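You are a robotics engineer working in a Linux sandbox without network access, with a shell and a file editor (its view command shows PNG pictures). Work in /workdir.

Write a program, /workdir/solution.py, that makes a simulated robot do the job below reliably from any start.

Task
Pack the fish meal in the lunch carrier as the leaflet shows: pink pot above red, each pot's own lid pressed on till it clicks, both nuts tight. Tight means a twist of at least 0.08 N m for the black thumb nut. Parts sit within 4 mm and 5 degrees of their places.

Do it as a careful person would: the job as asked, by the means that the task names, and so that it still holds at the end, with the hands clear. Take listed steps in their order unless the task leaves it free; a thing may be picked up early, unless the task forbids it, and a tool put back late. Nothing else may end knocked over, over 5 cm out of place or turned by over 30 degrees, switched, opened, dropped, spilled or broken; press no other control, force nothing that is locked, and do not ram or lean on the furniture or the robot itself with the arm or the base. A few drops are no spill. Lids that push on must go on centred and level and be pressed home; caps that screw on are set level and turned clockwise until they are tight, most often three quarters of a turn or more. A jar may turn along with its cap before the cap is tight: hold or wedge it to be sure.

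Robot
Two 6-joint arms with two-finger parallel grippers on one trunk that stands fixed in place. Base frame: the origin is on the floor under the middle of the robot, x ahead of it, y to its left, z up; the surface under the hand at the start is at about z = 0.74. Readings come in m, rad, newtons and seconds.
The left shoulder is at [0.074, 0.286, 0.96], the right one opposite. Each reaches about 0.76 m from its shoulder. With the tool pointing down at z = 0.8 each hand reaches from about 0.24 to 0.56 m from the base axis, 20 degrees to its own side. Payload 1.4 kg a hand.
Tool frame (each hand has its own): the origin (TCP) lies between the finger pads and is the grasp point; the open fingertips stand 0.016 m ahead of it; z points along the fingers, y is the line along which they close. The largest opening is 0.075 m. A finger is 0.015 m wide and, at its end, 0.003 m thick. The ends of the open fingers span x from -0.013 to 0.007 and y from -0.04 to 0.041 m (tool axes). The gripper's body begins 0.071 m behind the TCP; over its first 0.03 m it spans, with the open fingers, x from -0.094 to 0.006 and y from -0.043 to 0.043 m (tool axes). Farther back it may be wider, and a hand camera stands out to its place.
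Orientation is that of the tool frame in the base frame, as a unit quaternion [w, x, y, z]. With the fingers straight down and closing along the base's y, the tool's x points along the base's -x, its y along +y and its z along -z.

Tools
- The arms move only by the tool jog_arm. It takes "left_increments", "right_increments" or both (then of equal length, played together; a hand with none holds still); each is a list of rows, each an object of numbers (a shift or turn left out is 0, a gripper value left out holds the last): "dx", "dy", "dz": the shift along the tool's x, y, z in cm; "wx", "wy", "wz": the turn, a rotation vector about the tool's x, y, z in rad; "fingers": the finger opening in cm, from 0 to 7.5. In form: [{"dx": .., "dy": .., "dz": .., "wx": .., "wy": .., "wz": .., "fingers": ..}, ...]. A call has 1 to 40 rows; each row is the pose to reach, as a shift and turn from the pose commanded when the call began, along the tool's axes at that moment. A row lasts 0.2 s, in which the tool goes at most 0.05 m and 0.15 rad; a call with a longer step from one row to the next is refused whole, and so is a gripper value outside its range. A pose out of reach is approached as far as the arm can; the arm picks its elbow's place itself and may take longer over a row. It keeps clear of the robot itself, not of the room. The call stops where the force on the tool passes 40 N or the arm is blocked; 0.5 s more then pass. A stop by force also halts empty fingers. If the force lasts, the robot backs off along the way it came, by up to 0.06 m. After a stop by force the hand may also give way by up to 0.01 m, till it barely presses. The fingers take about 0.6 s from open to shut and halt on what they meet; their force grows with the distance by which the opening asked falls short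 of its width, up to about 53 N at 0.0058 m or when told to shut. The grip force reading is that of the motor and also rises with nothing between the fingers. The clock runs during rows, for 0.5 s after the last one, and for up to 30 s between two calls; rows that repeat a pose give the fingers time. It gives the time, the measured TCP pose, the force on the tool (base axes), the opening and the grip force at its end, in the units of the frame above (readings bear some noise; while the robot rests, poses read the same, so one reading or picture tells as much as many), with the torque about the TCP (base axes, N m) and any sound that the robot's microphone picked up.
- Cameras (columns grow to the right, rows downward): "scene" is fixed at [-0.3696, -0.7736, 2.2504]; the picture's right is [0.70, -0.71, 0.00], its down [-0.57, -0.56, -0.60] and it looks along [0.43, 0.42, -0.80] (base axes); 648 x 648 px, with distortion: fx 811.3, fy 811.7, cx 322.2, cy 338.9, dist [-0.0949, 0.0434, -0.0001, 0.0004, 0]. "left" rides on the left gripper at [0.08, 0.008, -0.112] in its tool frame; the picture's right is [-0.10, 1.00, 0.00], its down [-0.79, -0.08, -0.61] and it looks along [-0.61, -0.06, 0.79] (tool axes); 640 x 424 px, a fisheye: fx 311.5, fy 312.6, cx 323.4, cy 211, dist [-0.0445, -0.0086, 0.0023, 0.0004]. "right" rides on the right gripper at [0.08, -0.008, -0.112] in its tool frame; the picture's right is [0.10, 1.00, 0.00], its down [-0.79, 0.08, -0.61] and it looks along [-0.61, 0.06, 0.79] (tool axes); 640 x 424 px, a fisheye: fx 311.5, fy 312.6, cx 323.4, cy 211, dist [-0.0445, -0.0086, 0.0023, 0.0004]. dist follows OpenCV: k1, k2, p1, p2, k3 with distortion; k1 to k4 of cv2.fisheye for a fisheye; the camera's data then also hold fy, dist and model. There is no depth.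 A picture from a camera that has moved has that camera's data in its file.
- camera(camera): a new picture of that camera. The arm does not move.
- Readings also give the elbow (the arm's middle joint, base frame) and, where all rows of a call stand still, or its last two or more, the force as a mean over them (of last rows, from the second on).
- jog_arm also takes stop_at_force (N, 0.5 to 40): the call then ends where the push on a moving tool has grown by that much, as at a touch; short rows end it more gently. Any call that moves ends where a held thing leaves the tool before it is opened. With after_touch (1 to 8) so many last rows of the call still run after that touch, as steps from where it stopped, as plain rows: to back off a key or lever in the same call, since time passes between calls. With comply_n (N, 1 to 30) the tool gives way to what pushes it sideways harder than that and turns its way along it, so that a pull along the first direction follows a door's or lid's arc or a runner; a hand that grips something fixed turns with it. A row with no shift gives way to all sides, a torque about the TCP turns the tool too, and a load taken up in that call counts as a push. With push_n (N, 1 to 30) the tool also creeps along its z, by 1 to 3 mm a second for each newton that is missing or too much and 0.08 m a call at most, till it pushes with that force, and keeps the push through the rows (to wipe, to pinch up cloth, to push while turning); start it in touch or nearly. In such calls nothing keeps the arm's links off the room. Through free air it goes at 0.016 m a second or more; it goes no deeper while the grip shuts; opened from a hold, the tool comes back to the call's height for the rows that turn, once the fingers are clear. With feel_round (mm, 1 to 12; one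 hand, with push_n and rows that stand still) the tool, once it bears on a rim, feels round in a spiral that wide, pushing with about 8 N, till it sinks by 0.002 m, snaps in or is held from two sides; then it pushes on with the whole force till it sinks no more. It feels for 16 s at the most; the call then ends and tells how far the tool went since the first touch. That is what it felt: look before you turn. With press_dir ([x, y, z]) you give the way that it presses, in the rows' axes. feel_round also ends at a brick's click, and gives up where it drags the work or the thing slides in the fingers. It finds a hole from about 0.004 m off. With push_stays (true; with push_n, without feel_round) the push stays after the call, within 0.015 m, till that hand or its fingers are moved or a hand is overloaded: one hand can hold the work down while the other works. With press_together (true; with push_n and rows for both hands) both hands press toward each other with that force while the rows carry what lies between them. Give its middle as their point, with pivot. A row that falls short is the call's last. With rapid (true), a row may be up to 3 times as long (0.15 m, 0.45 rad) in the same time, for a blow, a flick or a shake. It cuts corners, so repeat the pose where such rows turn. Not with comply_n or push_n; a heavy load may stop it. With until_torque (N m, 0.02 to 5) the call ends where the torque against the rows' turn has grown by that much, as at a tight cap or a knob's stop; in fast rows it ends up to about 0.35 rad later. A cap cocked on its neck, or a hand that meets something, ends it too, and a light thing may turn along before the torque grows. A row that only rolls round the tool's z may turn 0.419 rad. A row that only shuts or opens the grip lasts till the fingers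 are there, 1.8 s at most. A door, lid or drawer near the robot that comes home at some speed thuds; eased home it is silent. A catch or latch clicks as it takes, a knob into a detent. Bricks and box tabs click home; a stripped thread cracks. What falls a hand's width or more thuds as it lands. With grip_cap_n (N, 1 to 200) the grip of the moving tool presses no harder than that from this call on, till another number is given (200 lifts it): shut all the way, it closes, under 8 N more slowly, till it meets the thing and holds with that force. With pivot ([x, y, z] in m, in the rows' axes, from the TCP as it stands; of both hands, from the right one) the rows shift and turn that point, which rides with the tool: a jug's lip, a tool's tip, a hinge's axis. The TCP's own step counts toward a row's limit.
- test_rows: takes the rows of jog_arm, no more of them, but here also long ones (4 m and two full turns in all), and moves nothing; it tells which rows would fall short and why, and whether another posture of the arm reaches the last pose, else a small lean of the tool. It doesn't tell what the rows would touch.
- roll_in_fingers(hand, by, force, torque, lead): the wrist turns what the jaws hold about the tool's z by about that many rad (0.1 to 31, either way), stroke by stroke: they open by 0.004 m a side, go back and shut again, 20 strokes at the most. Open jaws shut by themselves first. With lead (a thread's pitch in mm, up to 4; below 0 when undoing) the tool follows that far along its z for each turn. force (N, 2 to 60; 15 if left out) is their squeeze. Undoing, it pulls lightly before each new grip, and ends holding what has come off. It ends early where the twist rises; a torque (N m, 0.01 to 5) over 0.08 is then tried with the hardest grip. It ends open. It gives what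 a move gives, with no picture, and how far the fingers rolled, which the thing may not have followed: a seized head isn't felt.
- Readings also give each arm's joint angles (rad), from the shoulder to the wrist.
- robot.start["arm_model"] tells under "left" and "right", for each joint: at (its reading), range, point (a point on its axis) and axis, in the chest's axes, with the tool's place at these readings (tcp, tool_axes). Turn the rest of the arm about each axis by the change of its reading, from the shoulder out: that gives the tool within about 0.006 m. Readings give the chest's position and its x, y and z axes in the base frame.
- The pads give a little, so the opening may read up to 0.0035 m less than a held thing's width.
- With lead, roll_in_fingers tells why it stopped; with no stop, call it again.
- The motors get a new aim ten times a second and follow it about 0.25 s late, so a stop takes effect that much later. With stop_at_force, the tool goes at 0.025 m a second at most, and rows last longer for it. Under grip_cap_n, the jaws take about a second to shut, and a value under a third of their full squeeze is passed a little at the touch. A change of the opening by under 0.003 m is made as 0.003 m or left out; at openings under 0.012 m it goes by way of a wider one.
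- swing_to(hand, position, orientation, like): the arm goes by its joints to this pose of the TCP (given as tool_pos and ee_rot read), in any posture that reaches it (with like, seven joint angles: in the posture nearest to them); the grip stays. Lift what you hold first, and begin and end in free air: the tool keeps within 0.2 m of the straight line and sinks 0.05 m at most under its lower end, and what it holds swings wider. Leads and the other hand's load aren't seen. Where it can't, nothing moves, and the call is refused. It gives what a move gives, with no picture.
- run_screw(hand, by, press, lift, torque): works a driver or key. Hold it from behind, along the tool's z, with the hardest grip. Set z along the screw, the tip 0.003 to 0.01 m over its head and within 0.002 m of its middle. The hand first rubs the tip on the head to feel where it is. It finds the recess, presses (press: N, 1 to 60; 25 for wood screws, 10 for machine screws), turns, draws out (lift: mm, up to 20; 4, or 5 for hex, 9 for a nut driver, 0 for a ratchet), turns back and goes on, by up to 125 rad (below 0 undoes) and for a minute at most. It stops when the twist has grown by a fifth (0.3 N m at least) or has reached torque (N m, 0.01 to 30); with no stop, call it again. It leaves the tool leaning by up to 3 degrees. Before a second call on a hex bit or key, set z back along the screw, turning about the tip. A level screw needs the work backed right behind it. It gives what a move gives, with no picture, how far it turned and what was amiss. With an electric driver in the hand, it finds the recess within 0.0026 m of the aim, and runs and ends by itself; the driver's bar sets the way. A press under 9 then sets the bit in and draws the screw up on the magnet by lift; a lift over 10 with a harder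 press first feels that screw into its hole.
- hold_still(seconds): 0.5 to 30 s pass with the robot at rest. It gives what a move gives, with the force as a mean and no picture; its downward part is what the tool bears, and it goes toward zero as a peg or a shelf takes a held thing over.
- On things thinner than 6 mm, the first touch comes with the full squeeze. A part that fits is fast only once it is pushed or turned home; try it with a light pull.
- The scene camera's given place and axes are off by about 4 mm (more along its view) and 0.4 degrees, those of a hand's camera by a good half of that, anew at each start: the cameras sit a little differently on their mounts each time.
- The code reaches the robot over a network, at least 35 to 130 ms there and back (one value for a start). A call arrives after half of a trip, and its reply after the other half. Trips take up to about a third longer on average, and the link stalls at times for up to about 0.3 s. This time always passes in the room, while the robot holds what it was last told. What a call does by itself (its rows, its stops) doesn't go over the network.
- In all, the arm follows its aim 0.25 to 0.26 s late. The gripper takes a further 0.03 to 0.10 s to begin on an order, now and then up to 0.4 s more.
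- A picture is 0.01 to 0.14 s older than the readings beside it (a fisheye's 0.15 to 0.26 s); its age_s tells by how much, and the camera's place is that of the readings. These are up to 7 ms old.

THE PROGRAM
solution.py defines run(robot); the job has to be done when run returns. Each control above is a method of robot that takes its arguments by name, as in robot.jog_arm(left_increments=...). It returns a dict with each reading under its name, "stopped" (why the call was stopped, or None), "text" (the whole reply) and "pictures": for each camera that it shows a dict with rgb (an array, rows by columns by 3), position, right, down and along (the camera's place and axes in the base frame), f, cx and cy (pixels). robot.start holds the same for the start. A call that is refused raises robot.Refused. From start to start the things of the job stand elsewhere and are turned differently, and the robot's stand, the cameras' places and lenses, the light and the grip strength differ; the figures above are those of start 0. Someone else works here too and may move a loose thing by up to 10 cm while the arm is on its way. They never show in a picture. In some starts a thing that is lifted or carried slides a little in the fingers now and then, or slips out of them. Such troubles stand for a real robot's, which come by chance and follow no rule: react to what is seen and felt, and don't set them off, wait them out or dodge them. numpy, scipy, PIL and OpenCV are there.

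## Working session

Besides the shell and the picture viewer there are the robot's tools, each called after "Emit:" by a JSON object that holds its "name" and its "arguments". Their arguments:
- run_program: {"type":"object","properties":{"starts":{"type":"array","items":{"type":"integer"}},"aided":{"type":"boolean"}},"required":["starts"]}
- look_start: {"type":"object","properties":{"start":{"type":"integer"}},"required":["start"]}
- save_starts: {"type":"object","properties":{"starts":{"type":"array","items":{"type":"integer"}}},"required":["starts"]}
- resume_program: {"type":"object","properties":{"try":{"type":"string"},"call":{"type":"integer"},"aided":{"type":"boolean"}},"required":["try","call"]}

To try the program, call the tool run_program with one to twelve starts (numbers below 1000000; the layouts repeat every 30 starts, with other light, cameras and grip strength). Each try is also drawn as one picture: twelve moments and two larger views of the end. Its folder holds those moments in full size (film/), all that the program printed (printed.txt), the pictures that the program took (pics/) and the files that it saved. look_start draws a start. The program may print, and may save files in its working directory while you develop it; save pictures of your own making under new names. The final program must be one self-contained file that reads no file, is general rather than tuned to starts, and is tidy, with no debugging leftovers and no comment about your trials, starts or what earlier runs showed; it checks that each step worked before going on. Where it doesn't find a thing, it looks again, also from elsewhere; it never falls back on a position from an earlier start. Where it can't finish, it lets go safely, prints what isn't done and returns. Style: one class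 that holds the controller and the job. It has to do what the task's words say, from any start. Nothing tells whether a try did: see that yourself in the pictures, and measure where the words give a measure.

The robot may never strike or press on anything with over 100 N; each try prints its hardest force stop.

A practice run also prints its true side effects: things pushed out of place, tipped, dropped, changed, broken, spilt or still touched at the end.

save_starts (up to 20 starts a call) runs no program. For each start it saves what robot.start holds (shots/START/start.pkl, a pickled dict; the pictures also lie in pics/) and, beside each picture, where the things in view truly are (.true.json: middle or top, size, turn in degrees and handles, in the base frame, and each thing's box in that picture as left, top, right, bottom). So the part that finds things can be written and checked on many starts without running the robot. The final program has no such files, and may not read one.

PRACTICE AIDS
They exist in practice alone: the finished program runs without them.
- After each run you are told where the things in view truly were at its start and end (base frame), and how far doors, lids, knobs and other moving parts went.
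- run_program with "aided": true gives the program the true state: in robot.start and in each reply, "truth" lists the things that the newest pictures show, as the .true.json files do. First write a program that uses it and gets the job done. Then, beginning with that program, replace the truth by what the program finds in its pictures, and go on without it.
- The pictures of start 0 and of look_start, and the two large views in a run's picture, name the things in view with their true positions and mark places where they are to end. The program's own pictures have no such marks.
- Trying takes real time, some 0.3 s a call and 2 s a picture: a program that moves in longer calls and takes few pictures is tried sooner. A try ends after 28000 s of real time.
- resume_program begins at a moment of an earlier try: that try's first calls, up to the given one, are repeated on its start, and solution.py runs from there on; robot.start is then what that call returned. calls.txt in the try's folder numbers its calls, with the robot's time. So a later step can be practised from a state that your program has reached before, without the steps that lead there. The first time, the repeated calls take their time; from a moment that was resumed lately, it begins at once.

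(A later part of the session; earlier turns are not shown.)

```bash
cd /workdir; ls; wc -l parts/*.py; cat build.sh; cat devrun.py
```

```text
__pycache__
align.py
ba.py
base.py
build.sh
caltest.py
devrun.py
dv.py
exp.py
exp2.py
fitkin.py
fitkin2.py
fitkin3.py
fric.py
geo.py
geo2.py
kin.py
mock.py
mont.py
packer.py
parts
pics
plot.py
pose0.py
rp.py
runs
shots
solution.py
start0
t1.py
t10.py
t11.py
t12.py
t13.py
t14.py
t15.py
t16.py
t17.py
t18.py
t19.py
t2.py
t20.py
t21.py
t22.py
t23.py
t24.py
t25.py
t26.py
t3.py
t4.py
t5.py
t6.py
t7.py
t8.py
t9.py
tmp
vis.py
  163 parts/a_geo.py
  109 parts/b_shapes.py
  243 parts/c_vision.py
  260 parts/d_find.py
  175 parts/e_reach.py
  652 parts/f_job.py
 1602 total
cd /workdir; cat parts/[a-z]_*.py > packer.py
"""dev wrapper: logs, checkpoints, resume"""
import sys,os,time,pickle,shutil,resource,traceback
import packer as P
from packer import *
cv2.setNumThreads(1)
np.set_printoptions(precision=1,suppress=True,linewidth=200)
KIND={'carrier frame':'frame','rice tier':'rice tier','cup tier':'cup tier','round carrier cover':'cover','carrier handle':'handle','black thumb nut':'black nut'}
class Halt(Exception): pass
class Dev(LunchPacker):
    SKIP=('robot','troubles','f','log','shots','replay','stop_at','t0')
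    def __init__(s,robot,stop_at=None,resume=None):
        super().__init__(robot); shutil.copy(P.__file__,'packer_used.py')
        s.f=open('live.txt','w'); s.log=open('log.pkl','wb'); s.n=0; s.t=0; s.npic=0; s.results=[]; s.replay=0; s.stop_at=stop_at; s.t0=time.time(); s.truth={}; s.shots=[]; s.last={}
        P.print=s.say
        if resume:
            s.__dict__.update(resume); s.replay=len(s.results); s.npic=0; s.undone=[f"{c} {k}" if c else k for k,c in PARTS]; s.note(robot.start)
            for t in s.things: t.shape=SHAPES[t.kind]
        s.k=0
    def say(s,*a):
        m=f'[{s.n} {s.t:.0f}s] '+' '.join(map(str,a)); s.f.write(m+'\n'); s.f.flush()
        if not m.split('] ',1)[1].startswith(' '): print(m)
    def state(s): return pickle.dumps({k:v for k,v in s.__dict__.items() if k not in s.SKIP})
    def rec(s,kind,**k): pickle.dump(dict(kind=kind,n=s.n,t=s.t,**k),s.log); s.log.flush()
    def call(s,control,**k):
        if os.path.exists('/workdir/tmp/stop') or os.path.exists('stop'): raise Halt
        try: r=super().call(control,**k)
        except s.robot.Refused as e:
            s.say('REFUSED',control,e); raise
        s.n+=1; s.t=r.get('t',s.t)
        if 'left_tool_pos' in r: s.last={a:b for a,b in r.items() if a not in('pictures','truth','text')}
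        extra=[l for l in r['text'].split('\n') if l and not l.startswith(('t:','left_','right_','chest','left joints','right joints','taken'))]
        if control=='camera': s.truth=r.get('truth',[]); s.npic+=1; extra=[]
        if (r.get('stopped') or extra) and not(control=='test_rows' and 'every row is' in r['text']): s.say(' *',control,r.get('stopped'),str(extra)[:260])
        s.rec('call',control=control,args={a:(b if not a.endswith('increments') else (len(b),b[-1])) for a,b in k.items()},reply=s.last,extra=extra,
              arms={h:(a.q,a.sent,a.aim,a.trim,a.load[0],a.width) for h,a in s.arms.items()})
        return r
    def shoot(s,arm):
        r=super().shoot(arm); s.shots.append((arm.hand,s.npic,{k:v for k,v in r[0].items() if k!='rgb'},r[1],r[2],s.truth)); s.rec('shot',shot=s.shots[-1]); return r
    def true(s,thing,T):
        c=[t for t in T if KIND.get(t['name'],t['name'])==thing.name]
        return min(c,key=lambda t:np.linalg.norm(np.array(t['centre'])-thing.pose[:3,3])) if c else None
    def look(s,arm,target=None):
        st=s.state(); s.shots=[]; t0=time.time(); ti=target and s.things.index(target)
        if target and target.seat: s.restack()
        b=target and target.pose.copy(); g=arm.held and arm.grasp.copy()
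        r=super().look(arm,target); m=f'  look {arm.hand[0]} #{s.shots[0][1]} {target.name if target else "-"} sup {r:.2f}'
        if target: m+=f' moved {(target.pose-b)[:3,3]*1e3} {wrap(yaw_of(target.pose)-yaw_of(b))/DEG:.1f} z {target.pose[2,3]*1e3:.1f} tilt {tilt_of(target.pose)/DEG:.1f}'
        if arm.held:
            m+=f' | held {support(arm.held,s.lastviews,s.things):.2f} {(arm.grasp-g)[:3,3]*1e3} {rotvec(arm.grasp@inverse(g))/DEG} tilt {tilt_of(arm.held.pose)/DEG:.1f}'
            if s.seat: m+=f' miss {(arm.held.pose-seat_pose(s.seat))[:3,3]*1e3} side {side_miss(arm.held,s.seat)*1e3:.1f}'
        T=[t for sh in s.shots for t in sh[5]]
        if T and target:
            a=s.true(target,T); h=arm.held and s.true(arm.held,T); mid=lambda t:apply(t.pose,[0,0,t.shape.height/2])
            if a: m+=f' || T {(mid(target)-a["centre"])*1e3} tilt {a["tilt"]}'
            if a and h: m+=f' rel {(mid(arm.held)-h["centre"]-mid(target)+a["centre"])*1e3} htilt {h["tilt"]}'
        s.say(m,f'({time.time()-t0:.0f}s)'); s.rec('look',state=st,hand=arm.hand,target=ti,shots=s.shots,after=s.state(),support=r); s.lastviews=None; return r
    seat=None; lastviews=None; SKIP=SKIP+('lastviews',)
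    def view(s,arm,shot=None):
        v=super().view(arm,shot)
        if shot is None: s.lastviews=(s.lastviews or [])+[v]
        return v
    def insert(s,arm,seat):
        s.seat=seat
        try: super().insert(arm,seat)
        finally: s.seat=None
    def plan(s,arm,thing,seats,obs):
        p=super().plan(arm,thing,seats,obs); hd=lambda T:np.arctan2(-T[0,1],T[1,1])/DEG
        s.say(' plan',thing.name,arm.hand,np.round(thing.pose[:2,3]*1e3),'' if seats[0].base else 'FETCH',p and 'cost %.1f pitch %.0f hd %.0f -> %.0f'%(p.cost,np.arcsin(p.pose[2,0])/-DEG,hd(p.pose),hd(p.end))); return p
    def home_in(s,arm,pose,*a):
        n=s.n; r=super().home_in(arm,pose,*a); s.say(f'  home {s.n-n} calls {(s.tool(arm)-pose)[:3,3]*1e3} {rotvec(s.tool(arm)@inverse(pose))/DEG} trim {arm.trim*1e3}'); return r
    def steer(s,arm,goal,step):
        n=s.n; r=super().steer(arm,goal,step); s.say(f'  steer {s.n-n} calls {r} {(s.tool(arm)-goal)[:3,3]*1e3} {rotvec(s.tool(arm)@inverse(goal))/DEG} F {np.array(s.last[arm.hand+"_ft_force"])}'); return r
    def set_fingers(s,arm,o,squeeze=200):
        super().set_fingers(arm,o,squeeze)
        if o==0: s.say(f'  grip {arm.width*1e3:.1f} force {s.last[arm.hand+"_grasp_force"]}')
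    def persist(s,step,*a):
        s.k+=1
        if s.k<=s.replay: return s.results[s.k-1]
        name=step.__name__+' '+' '.join(str(getattr(x,'name',x)) for x in a[:2] if x)
        s.say(f'STEP {s.k} {name} real {time.time()-s.t0:.0f}'); s.rec('step',k=s.k,state=s.state(),name=name)
        if s.stop_at and s.k>=s.stop_at: raise Halt
        r=super().persist(step,*a); s.results.append(r)
        if s.k==1: s.say(' fix',{h:np.r_[x.fix[:6]/DEG,x.fix[6:9]*1e3] for h,x in s.arms.items()},'things',len(s.things))
        return r
def main(robot,cls=Dev,**k):
    d=cls(robot,**k)
    try: d.work()
    except Halt: d.say('HALT')
    except Exception: d.say('CRASH',traceback.format_exc())
    d.rec('step',k=99,state=d.state(),name='end')
    d.say(f'real {time.time()-d.t0:.0f} cpu {time.process_time():.0f} mem {resource.getrusage(0).ru_maxrss//1024}')
def records(run):
    f=open(f'/workdir/runs/{run}/log.pkl','rb')
    while True:
        try: yield pickle.load(f)
        except Exception: return
def checkpoint(run,k):
    r=[r for r in records(run) if r['kind']=='step' and r['k']==k][0]; return pickle.loads(r['state'])
```

```bash
cd /workdir; cat parts/a_geo.py parts/b_shapes.py parts/c_vision.py
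```

```text
"""Packs a lunch carrier with two arms, guided by the hand cameras.

Poses are 4 x 4 matrices in the base frame. A twist is (shift, turn) about the base origin.
"""
from itertools import combinations, product
from types import SimpleNamespace

import cv2
import numpy as np
from scipy.spatial.transform import Rotation

MM = 0.001
DEG = np.pi / 180
UP = np.array([0.0, 0.0, 1.0])
SIDE = {"left": 1, "right": -1}


# ---------------------------------------------------------------- poses

def skew(v):
    return np.array([[0, -v[2], v[1]], [v[2], 0, -v[0]], [-v[1], v[0], 0]])


def screw(twist):
    """The motion that a twist makes in unit time."""
    angle = np.linalg.norm(twist[3:]) + 1e-7
    k = skew(twist[3:]) / angle
    sine, versine = np.sin(angle), 2 * np.sin(angle / 2) ** 2
    drift = np.eye(3) + versine / angle * k + (1 - sine / angle) * k @ k
    return pose_of(drift @ twist[:3], np.eye(3) + sine * k + versine * k @ k)


def pose_of(position, axes=np.eye(3)):
    pose = np.eye(4)
    pose[:3, :3], pose[:3, 3] = axes, position
    return pose


def turn(axis, angle):
    """A turn about the x (0), y (1) or z (2) axis."""
    pose, i, j = np.eye(4), (axis + 1) % 3, (axis + 2) % 3
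    pose[i, i] = pose[j, j] = np.cos(angle)
    pose[j, i] = np.sin(angle)
    pose[i, j] = -pose[j, i]
    return pose


def shift(x=0.0, y=0.0, z=0.0):
    return pose_of([x, y, z])


def inverse(pose):
    return pose_of(-pose[:3, 3] @ pose[:3, :3], pose[:3, :3].T)


def apply(pose, points):
    return np.asarray(points) @ pose[:3, :3].T + pose[:3, 3]


def rotvec(pose):
    return Rotation.from_matrix(pose[:3, :3]).as_rotvec()


def yaw_of(pose):
    return np.arctan2(pose[1, 0], pose[0, 0])


def tilt_of(pose):
    return np.arccos(np.clip(pose[2, 2], -1, 1))


def upright(position, yaw=0.0):
    return pose_of(position) @ turn(2, yaw)


def wrap(angle, period=2 * np.pi):
    return (angle + period / 2) % period - period / 2


def apart(a, b):
    """Distance of two poses as seen from above."""
    return np.linalg.norm(a[:2, 3] - b[:2, 3])


def about(point):
    """The twists of three shifts and three turns about a point, as columns."""
    return np.block([[np.eye(3), skew(point)], [np.zeros((3, 3)), np.eye(3)]])


def pointing(heading, pitch, lean=0.0):
    """The tool pointing down, tipped toward a heading and leaning to one side."""
    return turn(2, heading) @ turn(0, lean) @ turn(1, np.pi - pitch)


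# ---------------------------------------------------------------- the arms

JOINT_LOW = np.array([-2.583, -1.536, 0.3, -1.536, 0.035, -2.059])
JOINT_HIGH = np.array([3.019, 2.059, 3.054, 1.536, 3.107, 2.059])
JOINT_STIFFNESS = np.array([80.0, 80.0, 80.0, 15.0, 10.0, 10.0])
JOINT_ERROR = np.array([0.5, 0.4, 0.5, 3.0, 2.5, 3.0]) * DEG
JOINT_PLAY = np.array([0.1, 0.1, 0.12, 0.17, 0.14, 0.12]) * DEG
UPPER_ARM, FOREARM, WRIST = 0.264, (0.245, 0.06), 0.074


def shoulder(hand):
    return np.array([0.06, 0.3 * SIDE[hand], 0.96])


def forward(hand, q):
    """The tool's pose at these joint angles, and the twist of each joint."""
    s = SIDE[hand]
    links = ((shoulder(hand), 2, -s, q[0]), ((0.02, 0, 0), 1, 1, q[1]),
             ((0, 0, UPPER_ARM), 1, 1, q[2] - np.pi / 2), ((FOREARM[0], 0, FOREARM[1]), 1, 1, q[3]),
             ((WRIST, 0, 0), 2, s, q[4] - np.pi / 2), ((0, 0, 0), 0, -s, q[5]))
    pose, twists = np.eye(4), np.empty((6, 6))
    for i, (offset, axis, sign, angle) in enumerate(links):
        pose = pose @ pose_of(offset) @ turn(axis, sign * angle)
        twists[3:, i] = sign * pose[:3, axis]
        twists[:3, i] = skew(pose[:3, 3]) @ twists[3:, i]
    return pose @ shift(0.1663, 0, -0.044) @ turn(1, np.pi / 2), twists


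def backward(hand, pose):
    """The joint angles for a pose of the tool, or None if it is out of reach."""
    s = SIDE[hand]
    wrist = apply(pose, (-0.044, 0, -0.1663)) - shoulder(hand)
    azimuth = np.arctan2(wrist[1], wrist[0])
    rest = turn(2, -azimuth) @ pose @ turn(1, -np.pi / 2)
    yaw = np.arcsin(np.clip(rest[1, 0], -1, 1))
    pitch = wrap(np.arctan2(-rest[2, 0], rest[0, 0]) - np.pi / 2) + np.pi / 2
    rest = turn(2, -yaw) @ turn(1, -pitch) @ rest
    out, up = np.hypot(*wrist[:2]) - 0.02 - WRIST * np.cos(pitch), wrist[2] + WRIST * np.sin(pitch)
    forearm = np.hypot(*FOREARM)
    cosine = (out ** 2 + up ** 2 - UPPER_ARM ** 2 - forearm ** 2) / (2 * UPPER_ARM * forearm)
    if abs(cosine) > 1:
        return None
    bend = np.arccos(cosine)
    lift = np.arctan2(out, up) - np.arctan2(forearm * np.sin(bend), UPPER_ARM + forearm * cosine)
    elbow = bend + np.arctan2(FOREARM[1], FOREARM[0])
    return np.array([-s * azimuth, lift, elbow, pitch - lift - elbow + np.pi / 2,
                     np.pi / 2 + s * yaw, -s * np.arctan2(rest[2, 1], rest[1, 1])])


def placed(arm, q):
    """Where the tool truly is at these joint readings."""
    return shift(*arm.fix[6:9]) @ forward(arm.hand, q + arm.fix[:6])[0]


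def angles_for(arm, pose):
    q = backward(arm.hand, shift(*-arm.fix[6:9]) @ pose)
    return None if q is None else q - arm.fix[:6]


def slack(arm, pose):
    """How far the joints stay from their stops at a pose; below 0 if it is out of reach."""
    q = angles_for(arm, pose)
    return -1.0 if q is None else min((q - JOINT_LOW).min(), (JOINT_HIGH - q).min())


def camera_mount(hand):
    axes = Rotation.from_euler("ZYX", [90 + 5.6 * SIDE[hand], 0, -37.73], degrees=True).as_matrix()
    return pose_of([0.0795, 0.0078 * SIDE[hand], -0.1114], axes)


# ---------------------------------------------------------------- the parts

TABLE, TRAY, TRAY_SIZE = 0.740, 0.744, (0.34, 0.29)
ROD_X, ROD_TOP, EAR_Z, RING_Y, TIER_STEP, NEST = 0.072, 0.187, 0.0365, 0.0285, 0.046, 0.004
# Hue (degrees) and saturation.
TINTS = {"red": (9, 0.8), "yellow": (44, 0.83), "green": (108, 0.58), "pink": (338, 0.4),
         "tray": (158, 0.5), "table": (35, 0.15)}
BEAD = 2


def drum(radius, low, high, bore=0.0, x=0.0, y=0.0, drawn=True):
    """An upright cylinder or tube, given in mm: base, axis, length, radius, bore, its kind of edges."""
    return [x * MM, y * MM, low * MM, 0, 0, 1, (high - low) * MM, radius * MM, bore * MM, drawn]


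def shape(drums, rim, height, weight, corners=(), round_=True):
    """A kind of part: cylinders, its plainest rim (radius, level) and a mirrored path of edges, in mm."""
    paths = [np.array(corners) * MM * (i, j, 1) for i in (1, -1) for j in (1, -1) if corners]
    return SimpleNamespace(drums=np.array(drums).reshape(-1, 10), radius=rim[0] * MM, level=rim[1] * MM,
                           height=height * MM, weight=weight, round=round_,
                           edges=[pair for path in paths for pair in zip(path, path[1:])])


TIER = ([drum(60.1, 4, 49, 59.35), drum(61, 48, 50, 59, drawn=BEAD), drum(58, 0, 4, drawn=False)]
        + [drum(9, 36.5, 42.5, 4.1, x) for x in (-72, 72)])
SHAPES = {
    "frame": shape([drum(63, 0, 8)] + [drum(2.65, *ends, x=x) for x in (-72, 72) for ends in ((8, 178), (178, 186.5))],
                   (63, 8), 187, 2.0, [(62, 11, 8), (81, 11, 8), (81, 0, 8)], False),
    "rice tier": shape(TIER + [drum(59.6, 0, 30, drawn=False)], (60, 50), 50, 4.3, round_=False),
    "cup tier": shape(TIER + [drum(27.7, 4, 11, 24.4, y=y) for y in (-28.5, 28.5)], (60, 50), 50, 1.8,
                      round_=False),
    "pot": shape([drum(24.1, 1.5, 31.8, 22.1), drum(22.2, 2, 23.8)], (23.5, 32), 32, 0.3),
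    "lid": shape([drum(27.1, 0, 8.3)], (27.1, 8.3), 10, 0.1),
    "cover": shape([drum(61.6, 5.5, 6), drum(60, 2, 6, drawn=False), drum(11.8, 7, 21)], (61.6, 6), 21, 1.0),
    "handle": shape([drum(11, 0, 4, 4, x, drawn=False) for x in (-72, 72)]
                    + [drum(11, 0, 4, x=x, drawn=False) for x in range(-56, 57, 14)]
                    + [drum(4.1, 3.5, 4, x=x) for x in (-72, 72)]
                    + [drum(2.6, 4, 30, x=x) for x in (-45, 45)]
                    + [[-0.027, 0, 0.036, 1, 0, 0, 0.054, 0.007, 0, True]], (11, 4), 43, 1.0,
                    [(0, 11, 4), (83, 11, 4), (83, 0, 4)], False),
    "nut": shape([drum(12.8, 6, 14.6), drum(3.1, 14.5, 15), drum(8, 0, 6, drawn=False)], (12.6, 14), 15, 0.1),
}
PARTS = ([("frame", None), ("rice tier", None), ("cup tier", None), ("cup tier", None), ("cover", None),
          ("handle", None)] + list(product(("pot", "lid"), ("red", "yellow", "green", "pink")))
         + [("nut", "black")] * 2)


def new_thing(kind, pose, colour=None):
    """A part on the table. It gets a seat once it is packed, and counts as lost when it isn't where it was."""
    return SimpleNamespace(identity=object(), kind=kind, shape=SHAPES[kind], pose=pose, colour=colour,
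                           name=f"{colour} {kind}" if colour else kind, seat=None, lost=False, moved=False)


def drums_of(things):
    """The cylinders of these things in the base frame."""
    rows = [np.c_[apply(t.pose, t.shape.drums[:, :3]), t.shape.drums[:, 3:6] @ t.pose[:3, :3].T,
                  t.shape.drums[:, 6:]] for t in things]
    return np.concatenate(rows + [np.empty((0, 10))])


def split(vectors, drums):
    """The parts of vectors (points by drums by 3) along and across the drums' axes."""
    along = (vectors * drums[:, 3:6]).sum(-1)
    return along, vectors - along[..., None] * drums[:, 3:6]


def hidden(points, eye, drums, slack=0.3 * MM):
    """Tells which points the drums hide from the eye."""
    height, offset = split(points[:, None] - drums[:, :3], drums)
    rise, run = split((eye - points)[:, None], drums)
    a, b, c = (run * run).sum(-1) + 1e-12, (run * offset).sum(-1), (offset * offset).sum(-1)

    def inside(radius):
        half = np.sqrt(np.maximum(b * b - a * (c - radius ** 2), 0))
        return (-b - half) / a, (-b + half) / a

    ends = np.sort(np.stack([slack - height, drums[:, 6] - slack - height]) / (rise + 1e-12), axis=0)
    (enter, leave), (bore_in, bore_out) = inside(drums[:, 7] - slack), inside(drums[:, 8] + slack)
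    enter, leave = np.maximum(np.maximum(enter, ends[0]), 0), np.minimum(np.minimum(leave, ends[1]), 1)
    return ((enter < leave) & ((enter < bore_in) | (leave > bore_out)) & (drums[:, 6] > 2 * slack)).any(1)


def distances(points, drums):
    """How far each point is from each drum; below 0 inside it."""
    height, offset = split(points[:, None] - drums[:, :3], drums)
    radius = np.linalg.norm(offset, axis=-1)
    sideways = np.maximum(radius - drums[:, 7], np.where(drums[:, 8] > 0, drums[:, 8] - radius, -1))
    endways = np.maximum(-height, height - drums[:, 6])
    return np.hypot(np.maximum(sideways, 0), np.maximum(endways, 0)) + np.minimum(np.maximum(sideways, endways), 0)


def room_between(a, b):
    """The gap between two things as seen from above."""
    one, two = drums_of([a]), drums_of([b])
    return (np.linalg.norm(one[:, None, :2] - two[:, :2], axis=2) - one[:, None, 7] - two[:, 7]).min()


# Outline of a finger as its camera sees it, in mm: tool x, distance from the pad, tool z.
FINGER_OUTLINE = ((-32.2, 0, -23.1), (-19.9, 0, -3.1), (-4.6, 0, 15.3), (5.6, 0.6, 16.5), (6.1, 2.8, 16.5),
                  (6.1, 5.6, 3.5), (6.1, 7, -7.5), (6.1, 12.8, -23.1), (6.1, 19.6, -39.1))


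def finger_corners(opening, side):
    """The corners of one wedge-shaped finger in the tool's axes, from its tip back."""
    stations = ((16, -8, 3), (-4, -20, 7), (-24, -36, 13), (-58, -90, 24))
    return np.array([[(x, side * (opening / MM / 2 + y), z) for x, y in ((6, 0), (6, thick), (far, 2), (far, 0))]
                     for z, far, thick in stations]) * MM


# ---------------------------------------------------------------- pictures

def to_pixels(view, points):
    local = apply(inverse(view.pose), points)
    radius = np.hypot(local[..., 0], local[..., 1]) + 1e-12
    angle = np.minimum(np.arctan2(radius, local[..., 2]), 1.5)
    bent = angle * np.polyval([*view.dist[::-1], 1], angle ** 2)
    return local[..., :2] * (bent / radius)[..., None] * view.focal + view.centre


def to_rays(view, pixels):
    """Unit rays in the camera's axes."""
    flat = (pixels - view.centre) / view.focal
    angle = bent = np.linalg.norm(flat, axis=-1) + 1e-12
    for _ in range(8):
        angle = bent / np.polyval([*view.dist[::-1], 1], angle ** 2)
    return np.c_[flat * (np.sin(angle) / bent)[:, None], np.cos(angle)]


def sample(image, pixels, method=cv2.INTER_LINEAR):
    return cv2.remap(image, pixels.astype(np.float32), None, method)


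FAINT, BR = 16, 0.52


def edge_field(rgb):
    """Thin edges as vectors at twice their normal's angle, of length up to 1 whatever the contrast."""
    image = cv2.GaussianBlur(rgb.astype(np.float32), (0, 0), 0.8)
    dx, dy = cv2.Sobel(image, -1, 1, 0, scale=1 / 8), cv2.Sobel(image, -1, 0, 1, scale=1 / 8)
    field = np.dstack([(dx * dx - dy * dy).sum(2), (2 * dx * dy).sum(2)])
    slope = np.sqrt(np.linalg.norm(field, axis=2)) + 1e-3
    ridge = cv2.morphologyEx(slope, cv2.MORPH_TOPHAT, np.ones((5, 5))) ** 2
    return field * (ridge / slope ** 2 / (cv2.dilate(ridge, np.ones((3, 3))) + FAINT))[..., None]


def free_mask(view, hands):
    """Marks the pixels that neither the lens's rim nor one of the hands (pose, opening) covers."""
    mask = np.zeros(view.rgb.shape[:2], np.uint8)
    cv2.circle(mask, tuple(int(c) for c in view.centre), int(1.02 * view.focal[0]), 1, -1)
    mask[:3], mask[:, :3], mask[:, -3:], mask[335:] = 0, 0, 0, 0
    for tool, opening in hands:
        fingers = [finger_corners(opening, side) for side in (1, -1)]
        lumps = [finger[i:i + 2].reshape(-1, 3) for finger in fingers for i in range(3)]
        if np.linalg.norm(apply(inverse(tool), view.pose[:3, 3])) > 0.17:
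            lumps.append(np.array(list(product((-0.094, 0.1), (-0.045, 0.045), (-0.2, -0.09)))))
            lumps.append(np.array(list(product((-0.094, 0.006), (-0.045, 0.045), (-0.1, -0.055)))))
        for lump in lumps:
            hull = cv2.convexHull(to_pixels(view, apply(tool, lump)).astype(np.int32))
            cv2.fillConvexPoly(mask, hull, 0)
            cv2.polylines(mask, [hull], True, 0, 7)
    return mask


def curves_of(thing, view, spacing=4.0):
    """Yields the points and tangents of each edge of a thing, some pixels apart."""
    eye = view.pose[:3, 3]
    step = spacing * np.linalg.norm(thing.pose[:3, 3] - eye) / view.focal[0]

    def line(start, end):
        count = int(np.linalg.norm(end - start) / step) + 1
        return start + np.outer((np.arange(count) + 0.5) / count, end - start), np.tile(end - start, (count, 1))

    for row in drums_of([thing]):
        base, axis, (length, radius, bore, drawn) = row[:3], row[3:6], row[6:]
        if not drawn:
            continue
        across = np.cross(axis, eye - base)
        distance = np.linalg.norm(across) + 1e-9
        across, toward = across / distance, np.cross(across, axis) / distance

        def ring(size, level):
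            count = max(12, int(2 * np.pi * size / step))
            angles = np.arange(count)[:, None] * 2 * np.pi / count
            return (base + level * axis + size * (np.cos(angles) * toward + np.sin(angles) * across),
                    np.cos(angles) * across - np.sin(angles) * toward)

        if drawn == BEAD:
            points, tangents = ring((radius + bore) / 2, length / 2)
            normals = np.cross(tangents, eye - points)
            normals *= BR * length / np.linalg.norm(normals, axis=1)[:, None]
            yield from ((points + normals, tangents), (points - normals, tangents))
            continue
        levels = (length, 0) if length > MM else (length,)
        yield from (ring(size, level) for level in levels for size in (radius, bore) if size)
        if distance > 1.2 * radius and length > MM:
            near = base + radius ** 2 / distance * toward
            side = radius * np.sqrt(1 - (radius / distance) ** 2) * across
            flanks = line(near + side, near + side + length * axis), line(near - side + length * axis, near - side)
            yield tuple(np.concatenate(part) for part in zip(*flanks))
    for edge in thing.shape.edges:
        yield line(*apply(thing.pose, edge))


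def outline(thing, view, drums):
    """The visible edge points of a thing: pixels, normals, and how the pixels follow a twist."""
    curves = list(curves_of(thing, view))
    points, tangents = (np.concatenate(part) for part in zip(*curves))
    curve = np.repeat(np.arange(len(curves)), [len(c[0]) for c in curves])
    pixels = to_pixels(view, points)
    seen = sample(view.mask, pixels[None], cv2.INTER_NEAREST)[0] > 0
    seen[seen] = ~hidden(points[seen], view.pose[:3, 3], drums)
    if seen.sum() < 8:
        return None
    points, pixels = points[seen], pixels[seen]
    slope = (to_pixels(view, points[:, None] + 1e-5 * np.eye(3)) - pixels[:, None]).transpose(0, 2, 1) / 1e-5
    along = np.einsum("nij,nj->ni", slope, tangents[seen])
    normals = along[:, ::-1] * (1, -1) / (np.linalg.norm(along, axis=1)[:, None] + 1e-12)
    return SimpleNamespace(thing=thing, view=view, pixels=pixels, normals=normals, curve=curve[seen],
                           motion=np.concatenate([slope, np.cross(points[:, None], slope)], axis=2))


def edge_match(line, field, twists=np.zeros((1, 6))):
    """For each twist and each point of an outline, how well an edge of the picture lies on it."""
    moved = line.pixels + (twists @ line.motion.reshape(-1, 6).T).reshape(len(twists), -1, 2)
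    x, y = line.normals.T
    found = sample(field, moved)
    return np.maximum(found[..., 0] * (x * x - y * y) + found[..., 1] * 2 * x * y, 0)


def edge_equations(line, reach):
    """Normal equations for the twist that lays an outline on the nearest edges within reach (pixels)."""
    steps = np.arange(-9, 10) * 0.5
    profile = line.pixels[:, None] + steps[:, None] * line.normals[:, None]
    sideways = line.normals[:, None, ::-1] * (1, -1)
    colours = sum(sample(line.view.smooth, profile + k * sideways, cv2.INTER_CUBIC) for k in (-1, 0, 1)) / 3
    slope = np.linalg.norm(colours[:, 2:] - colours[:, :-2], axis=2)
    before, peak, after = slope[:, :-2], slope[:, 1:-1], slope[:, 2:]
    offsets = steps[2:-2] + 0.25 * (after - before) / np.maximum(2 * peak - before - after, 1e-6)
    merit = ((peak >= before) & (peak >= after)) * peak ** 2 / (peak ** 2 + 30) / (1 + (offsets / reach) ** 2) ** 2
    best = np.arange(len(merit)), merit.argmax(1)
    counts = np.bincount(line.curve)
    weight = merit[best] / 0.35 ** 2 / np.sqrt(1 + counts[line.curve] / 5)
    rows = np.c_[np.einsum("ni,nij->nj", line.normals, line.motion), np.eye(len(counts))[line.curve]]
    matrix = rows.T @ (rows * weight[:, None]) + np.diag([0] * 6 + [1 / 0.3 ** 2] * len(counts))
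    vector = rows.T @ (weight * np.clip(offsets[best], -4, 4))
    # Each edge may look a little too wide or too narrow; these unknowns are eliminated.
    gain = matrix[:6, 6:] / np.diag(matrix)[6:]
    return matrix[:6, :6] - gain @ matrix[6:, :6], vector[:6] - gain @ vector[6:]


def new_fit(views, things, blocks, scenery=()):
    """Unknown small motions of things and cameras, in blocks: (spreads, [(thing or view, its twists)])."""
    ends = np.cumsum([len(sigma) for sigma, _ in blocks])
    fit = SimpleNamespace(views=views, things=things, scenery=list(scenery), values=np.zeros(ends[-1]),
                          spread=np.concatenate([sigma for sigma, _ in blocks]),
                          parts=[slice(end - len(sigma), end) for end, (sigma, _) in zip(ends, blocks)],
                          basis={id(node): np.zeros((6, ends[-1])) for node in views + things})
    for part, (_, members) in zip(fit.parts, blocks):
        for node, twists in members:
            fit.basis[id(node)][:, part] = twists
    return fit


def relative(fit, a, b):
    return fit.basis[id(a)] - fit.basis[id(b)]


def outlines(fit, views, part=slice(None)):
    drums = drums_of(fit.things + fit.scenery)
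    lines = (outline(t, v, drums) for t in fit.things for v in views if relative(fit, t, v)[:, part].any())
    return [line for line in lines if line]


def advance(fit, step):
    fit.values += step
    for node in fit.views + fit.things:
        node.pose = screw(fit.basis[id(node)] @ step) @ node.pose


VALLEY, PRIOR = 1, 0.35


def search(fit, index, views):
    """Tries many values for one block, ever closer round those that suit these views best.

    Most trials keep a few of the edges where they lie, so that they follow narrow valleys of the match."""
    part, random = fit.parts[index], np.random.default_rng(0)
    lines, sigma = outlines(fit, views, part), fit.spread[part]
    bases = [relative(fit, line.thing, line.view)[:, part] * sigma for line in lines]
    holds = [np.zeros((len(sigma), len(sigma)))]
    for line, basis in zip(lines, bases):
        rows = np.einsum("ni,nij->nj", line.normals, line.motion) @ basis
        holds += [rows[line.curve == c].T @ rows[line.curve == c] / 5 for c in np.unique(line.curve)]
    elite, holds = np.zeros((1, len(sigma))), np.array(holds)

    def noise(scale):
        stiffness = np.eye(len(sigma)) / scale ** 2 + holds[random.integers(len(holds), size=random.integers(4))].sum(0) * VALLEY
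        return random.normal(size=(25, len(sigma))) @ np.linalg.inv(np.linalg.cholesky(stiffness))

    for count, scale, blur in ((60, 1, 1), (40, 1, 1), (30, 0.4, 1), (30, 0.4, 0), (20, 0.1, 0)):
        steps = np.concatenate([noise(scale) for _ in range(count)])
        trials = np.r_[elite, elite[random.integers(len(elite), size=len(steps))] + steps]
        score = -PRIOR * ((trials + fit.values[part] / sigma) ** 2).sum(1)
        for line, basis in zip(lines, bases):
            weight = (1 + blur) / np.sqrt(1 + np.bincount(line.curve)[line.curve] / 20)
            score += edge_match(line, line.view.edges[blur], trials @ basis.T) @ weight
        elite = trials[np.argsort(-score)[:20]]
    step = np.zeros(len(fit.spread))
    step[part] = elite[0] * sigma
    advance(fit, step)


def polish(fit, reach, extra=()):
    """One Gauss-Newton step; extra holds further equations (node, node, matrix, vector)."""
    matrix, vector = np.diag(fit.spread ** -2), -fit.values / fit.spread ** 2
    terms = [(line.thing, line.view, *edge_equations(line, reach)) for line in outlines(fit, fit.views)]
    for a, b, local_matrix, local_vector in terms + list(extra):
        basis = relative(fit, a, b)
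        matrix += basis.T @ local_matrix @ basis
        vector += basis.T @ local_vector
    advance(fit, np.linalg.solve(matrix, vector))


def support(thing, views, things):
    """The share of a thing's outline that the views bear out."""
    drums = drums_of(things)
    lines = [line for line in (outline(thing, view, drums) for view in views) if line]
    return sum(edge_match(line, line.view.edges[0]).sum() for line in lines) / (
        sum(len(line.pixels) for line in lines) + 10)


def spread(across, height, tilt, yaw):
    """The spread of a pose, from mm and degrees."""
    return np.array([across * MM, across * MM, height * MM, tilt * DEG, tilt * DEG, yaw * DEG])


def block(sigma, *nodes):
    """Unknowns that move some things or a view as one body."""
    centre = nodes[0].pose[:3, 3] + (nodes[0].shape.height / 2 * UP if hasattr(nodes[0], "shape") else 0)
    return sigma, [(node, about(centre)) for node in nodes]


def new_view(picture, pose, hands):
    view = SimpleNamespace(rgb=picture["rgb"], pose=pose, focal=np.array([picture["f"], picture["fy"]]),
                           centre=np.array([picture["cx"], picture["cy"]]), dist=np.array(picture["dist"][:4]))
    field = edge_field(view.rgb)
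    view.edges = field, cv2.GaussianBlur(field, (0, 0), 1.5)
    view.smooth = cv2.GaussianBlur(view.rgb.astype(np.float32), (0, 0), 0.5)
    view.mask = free_mask(view, hands)
    return view
```

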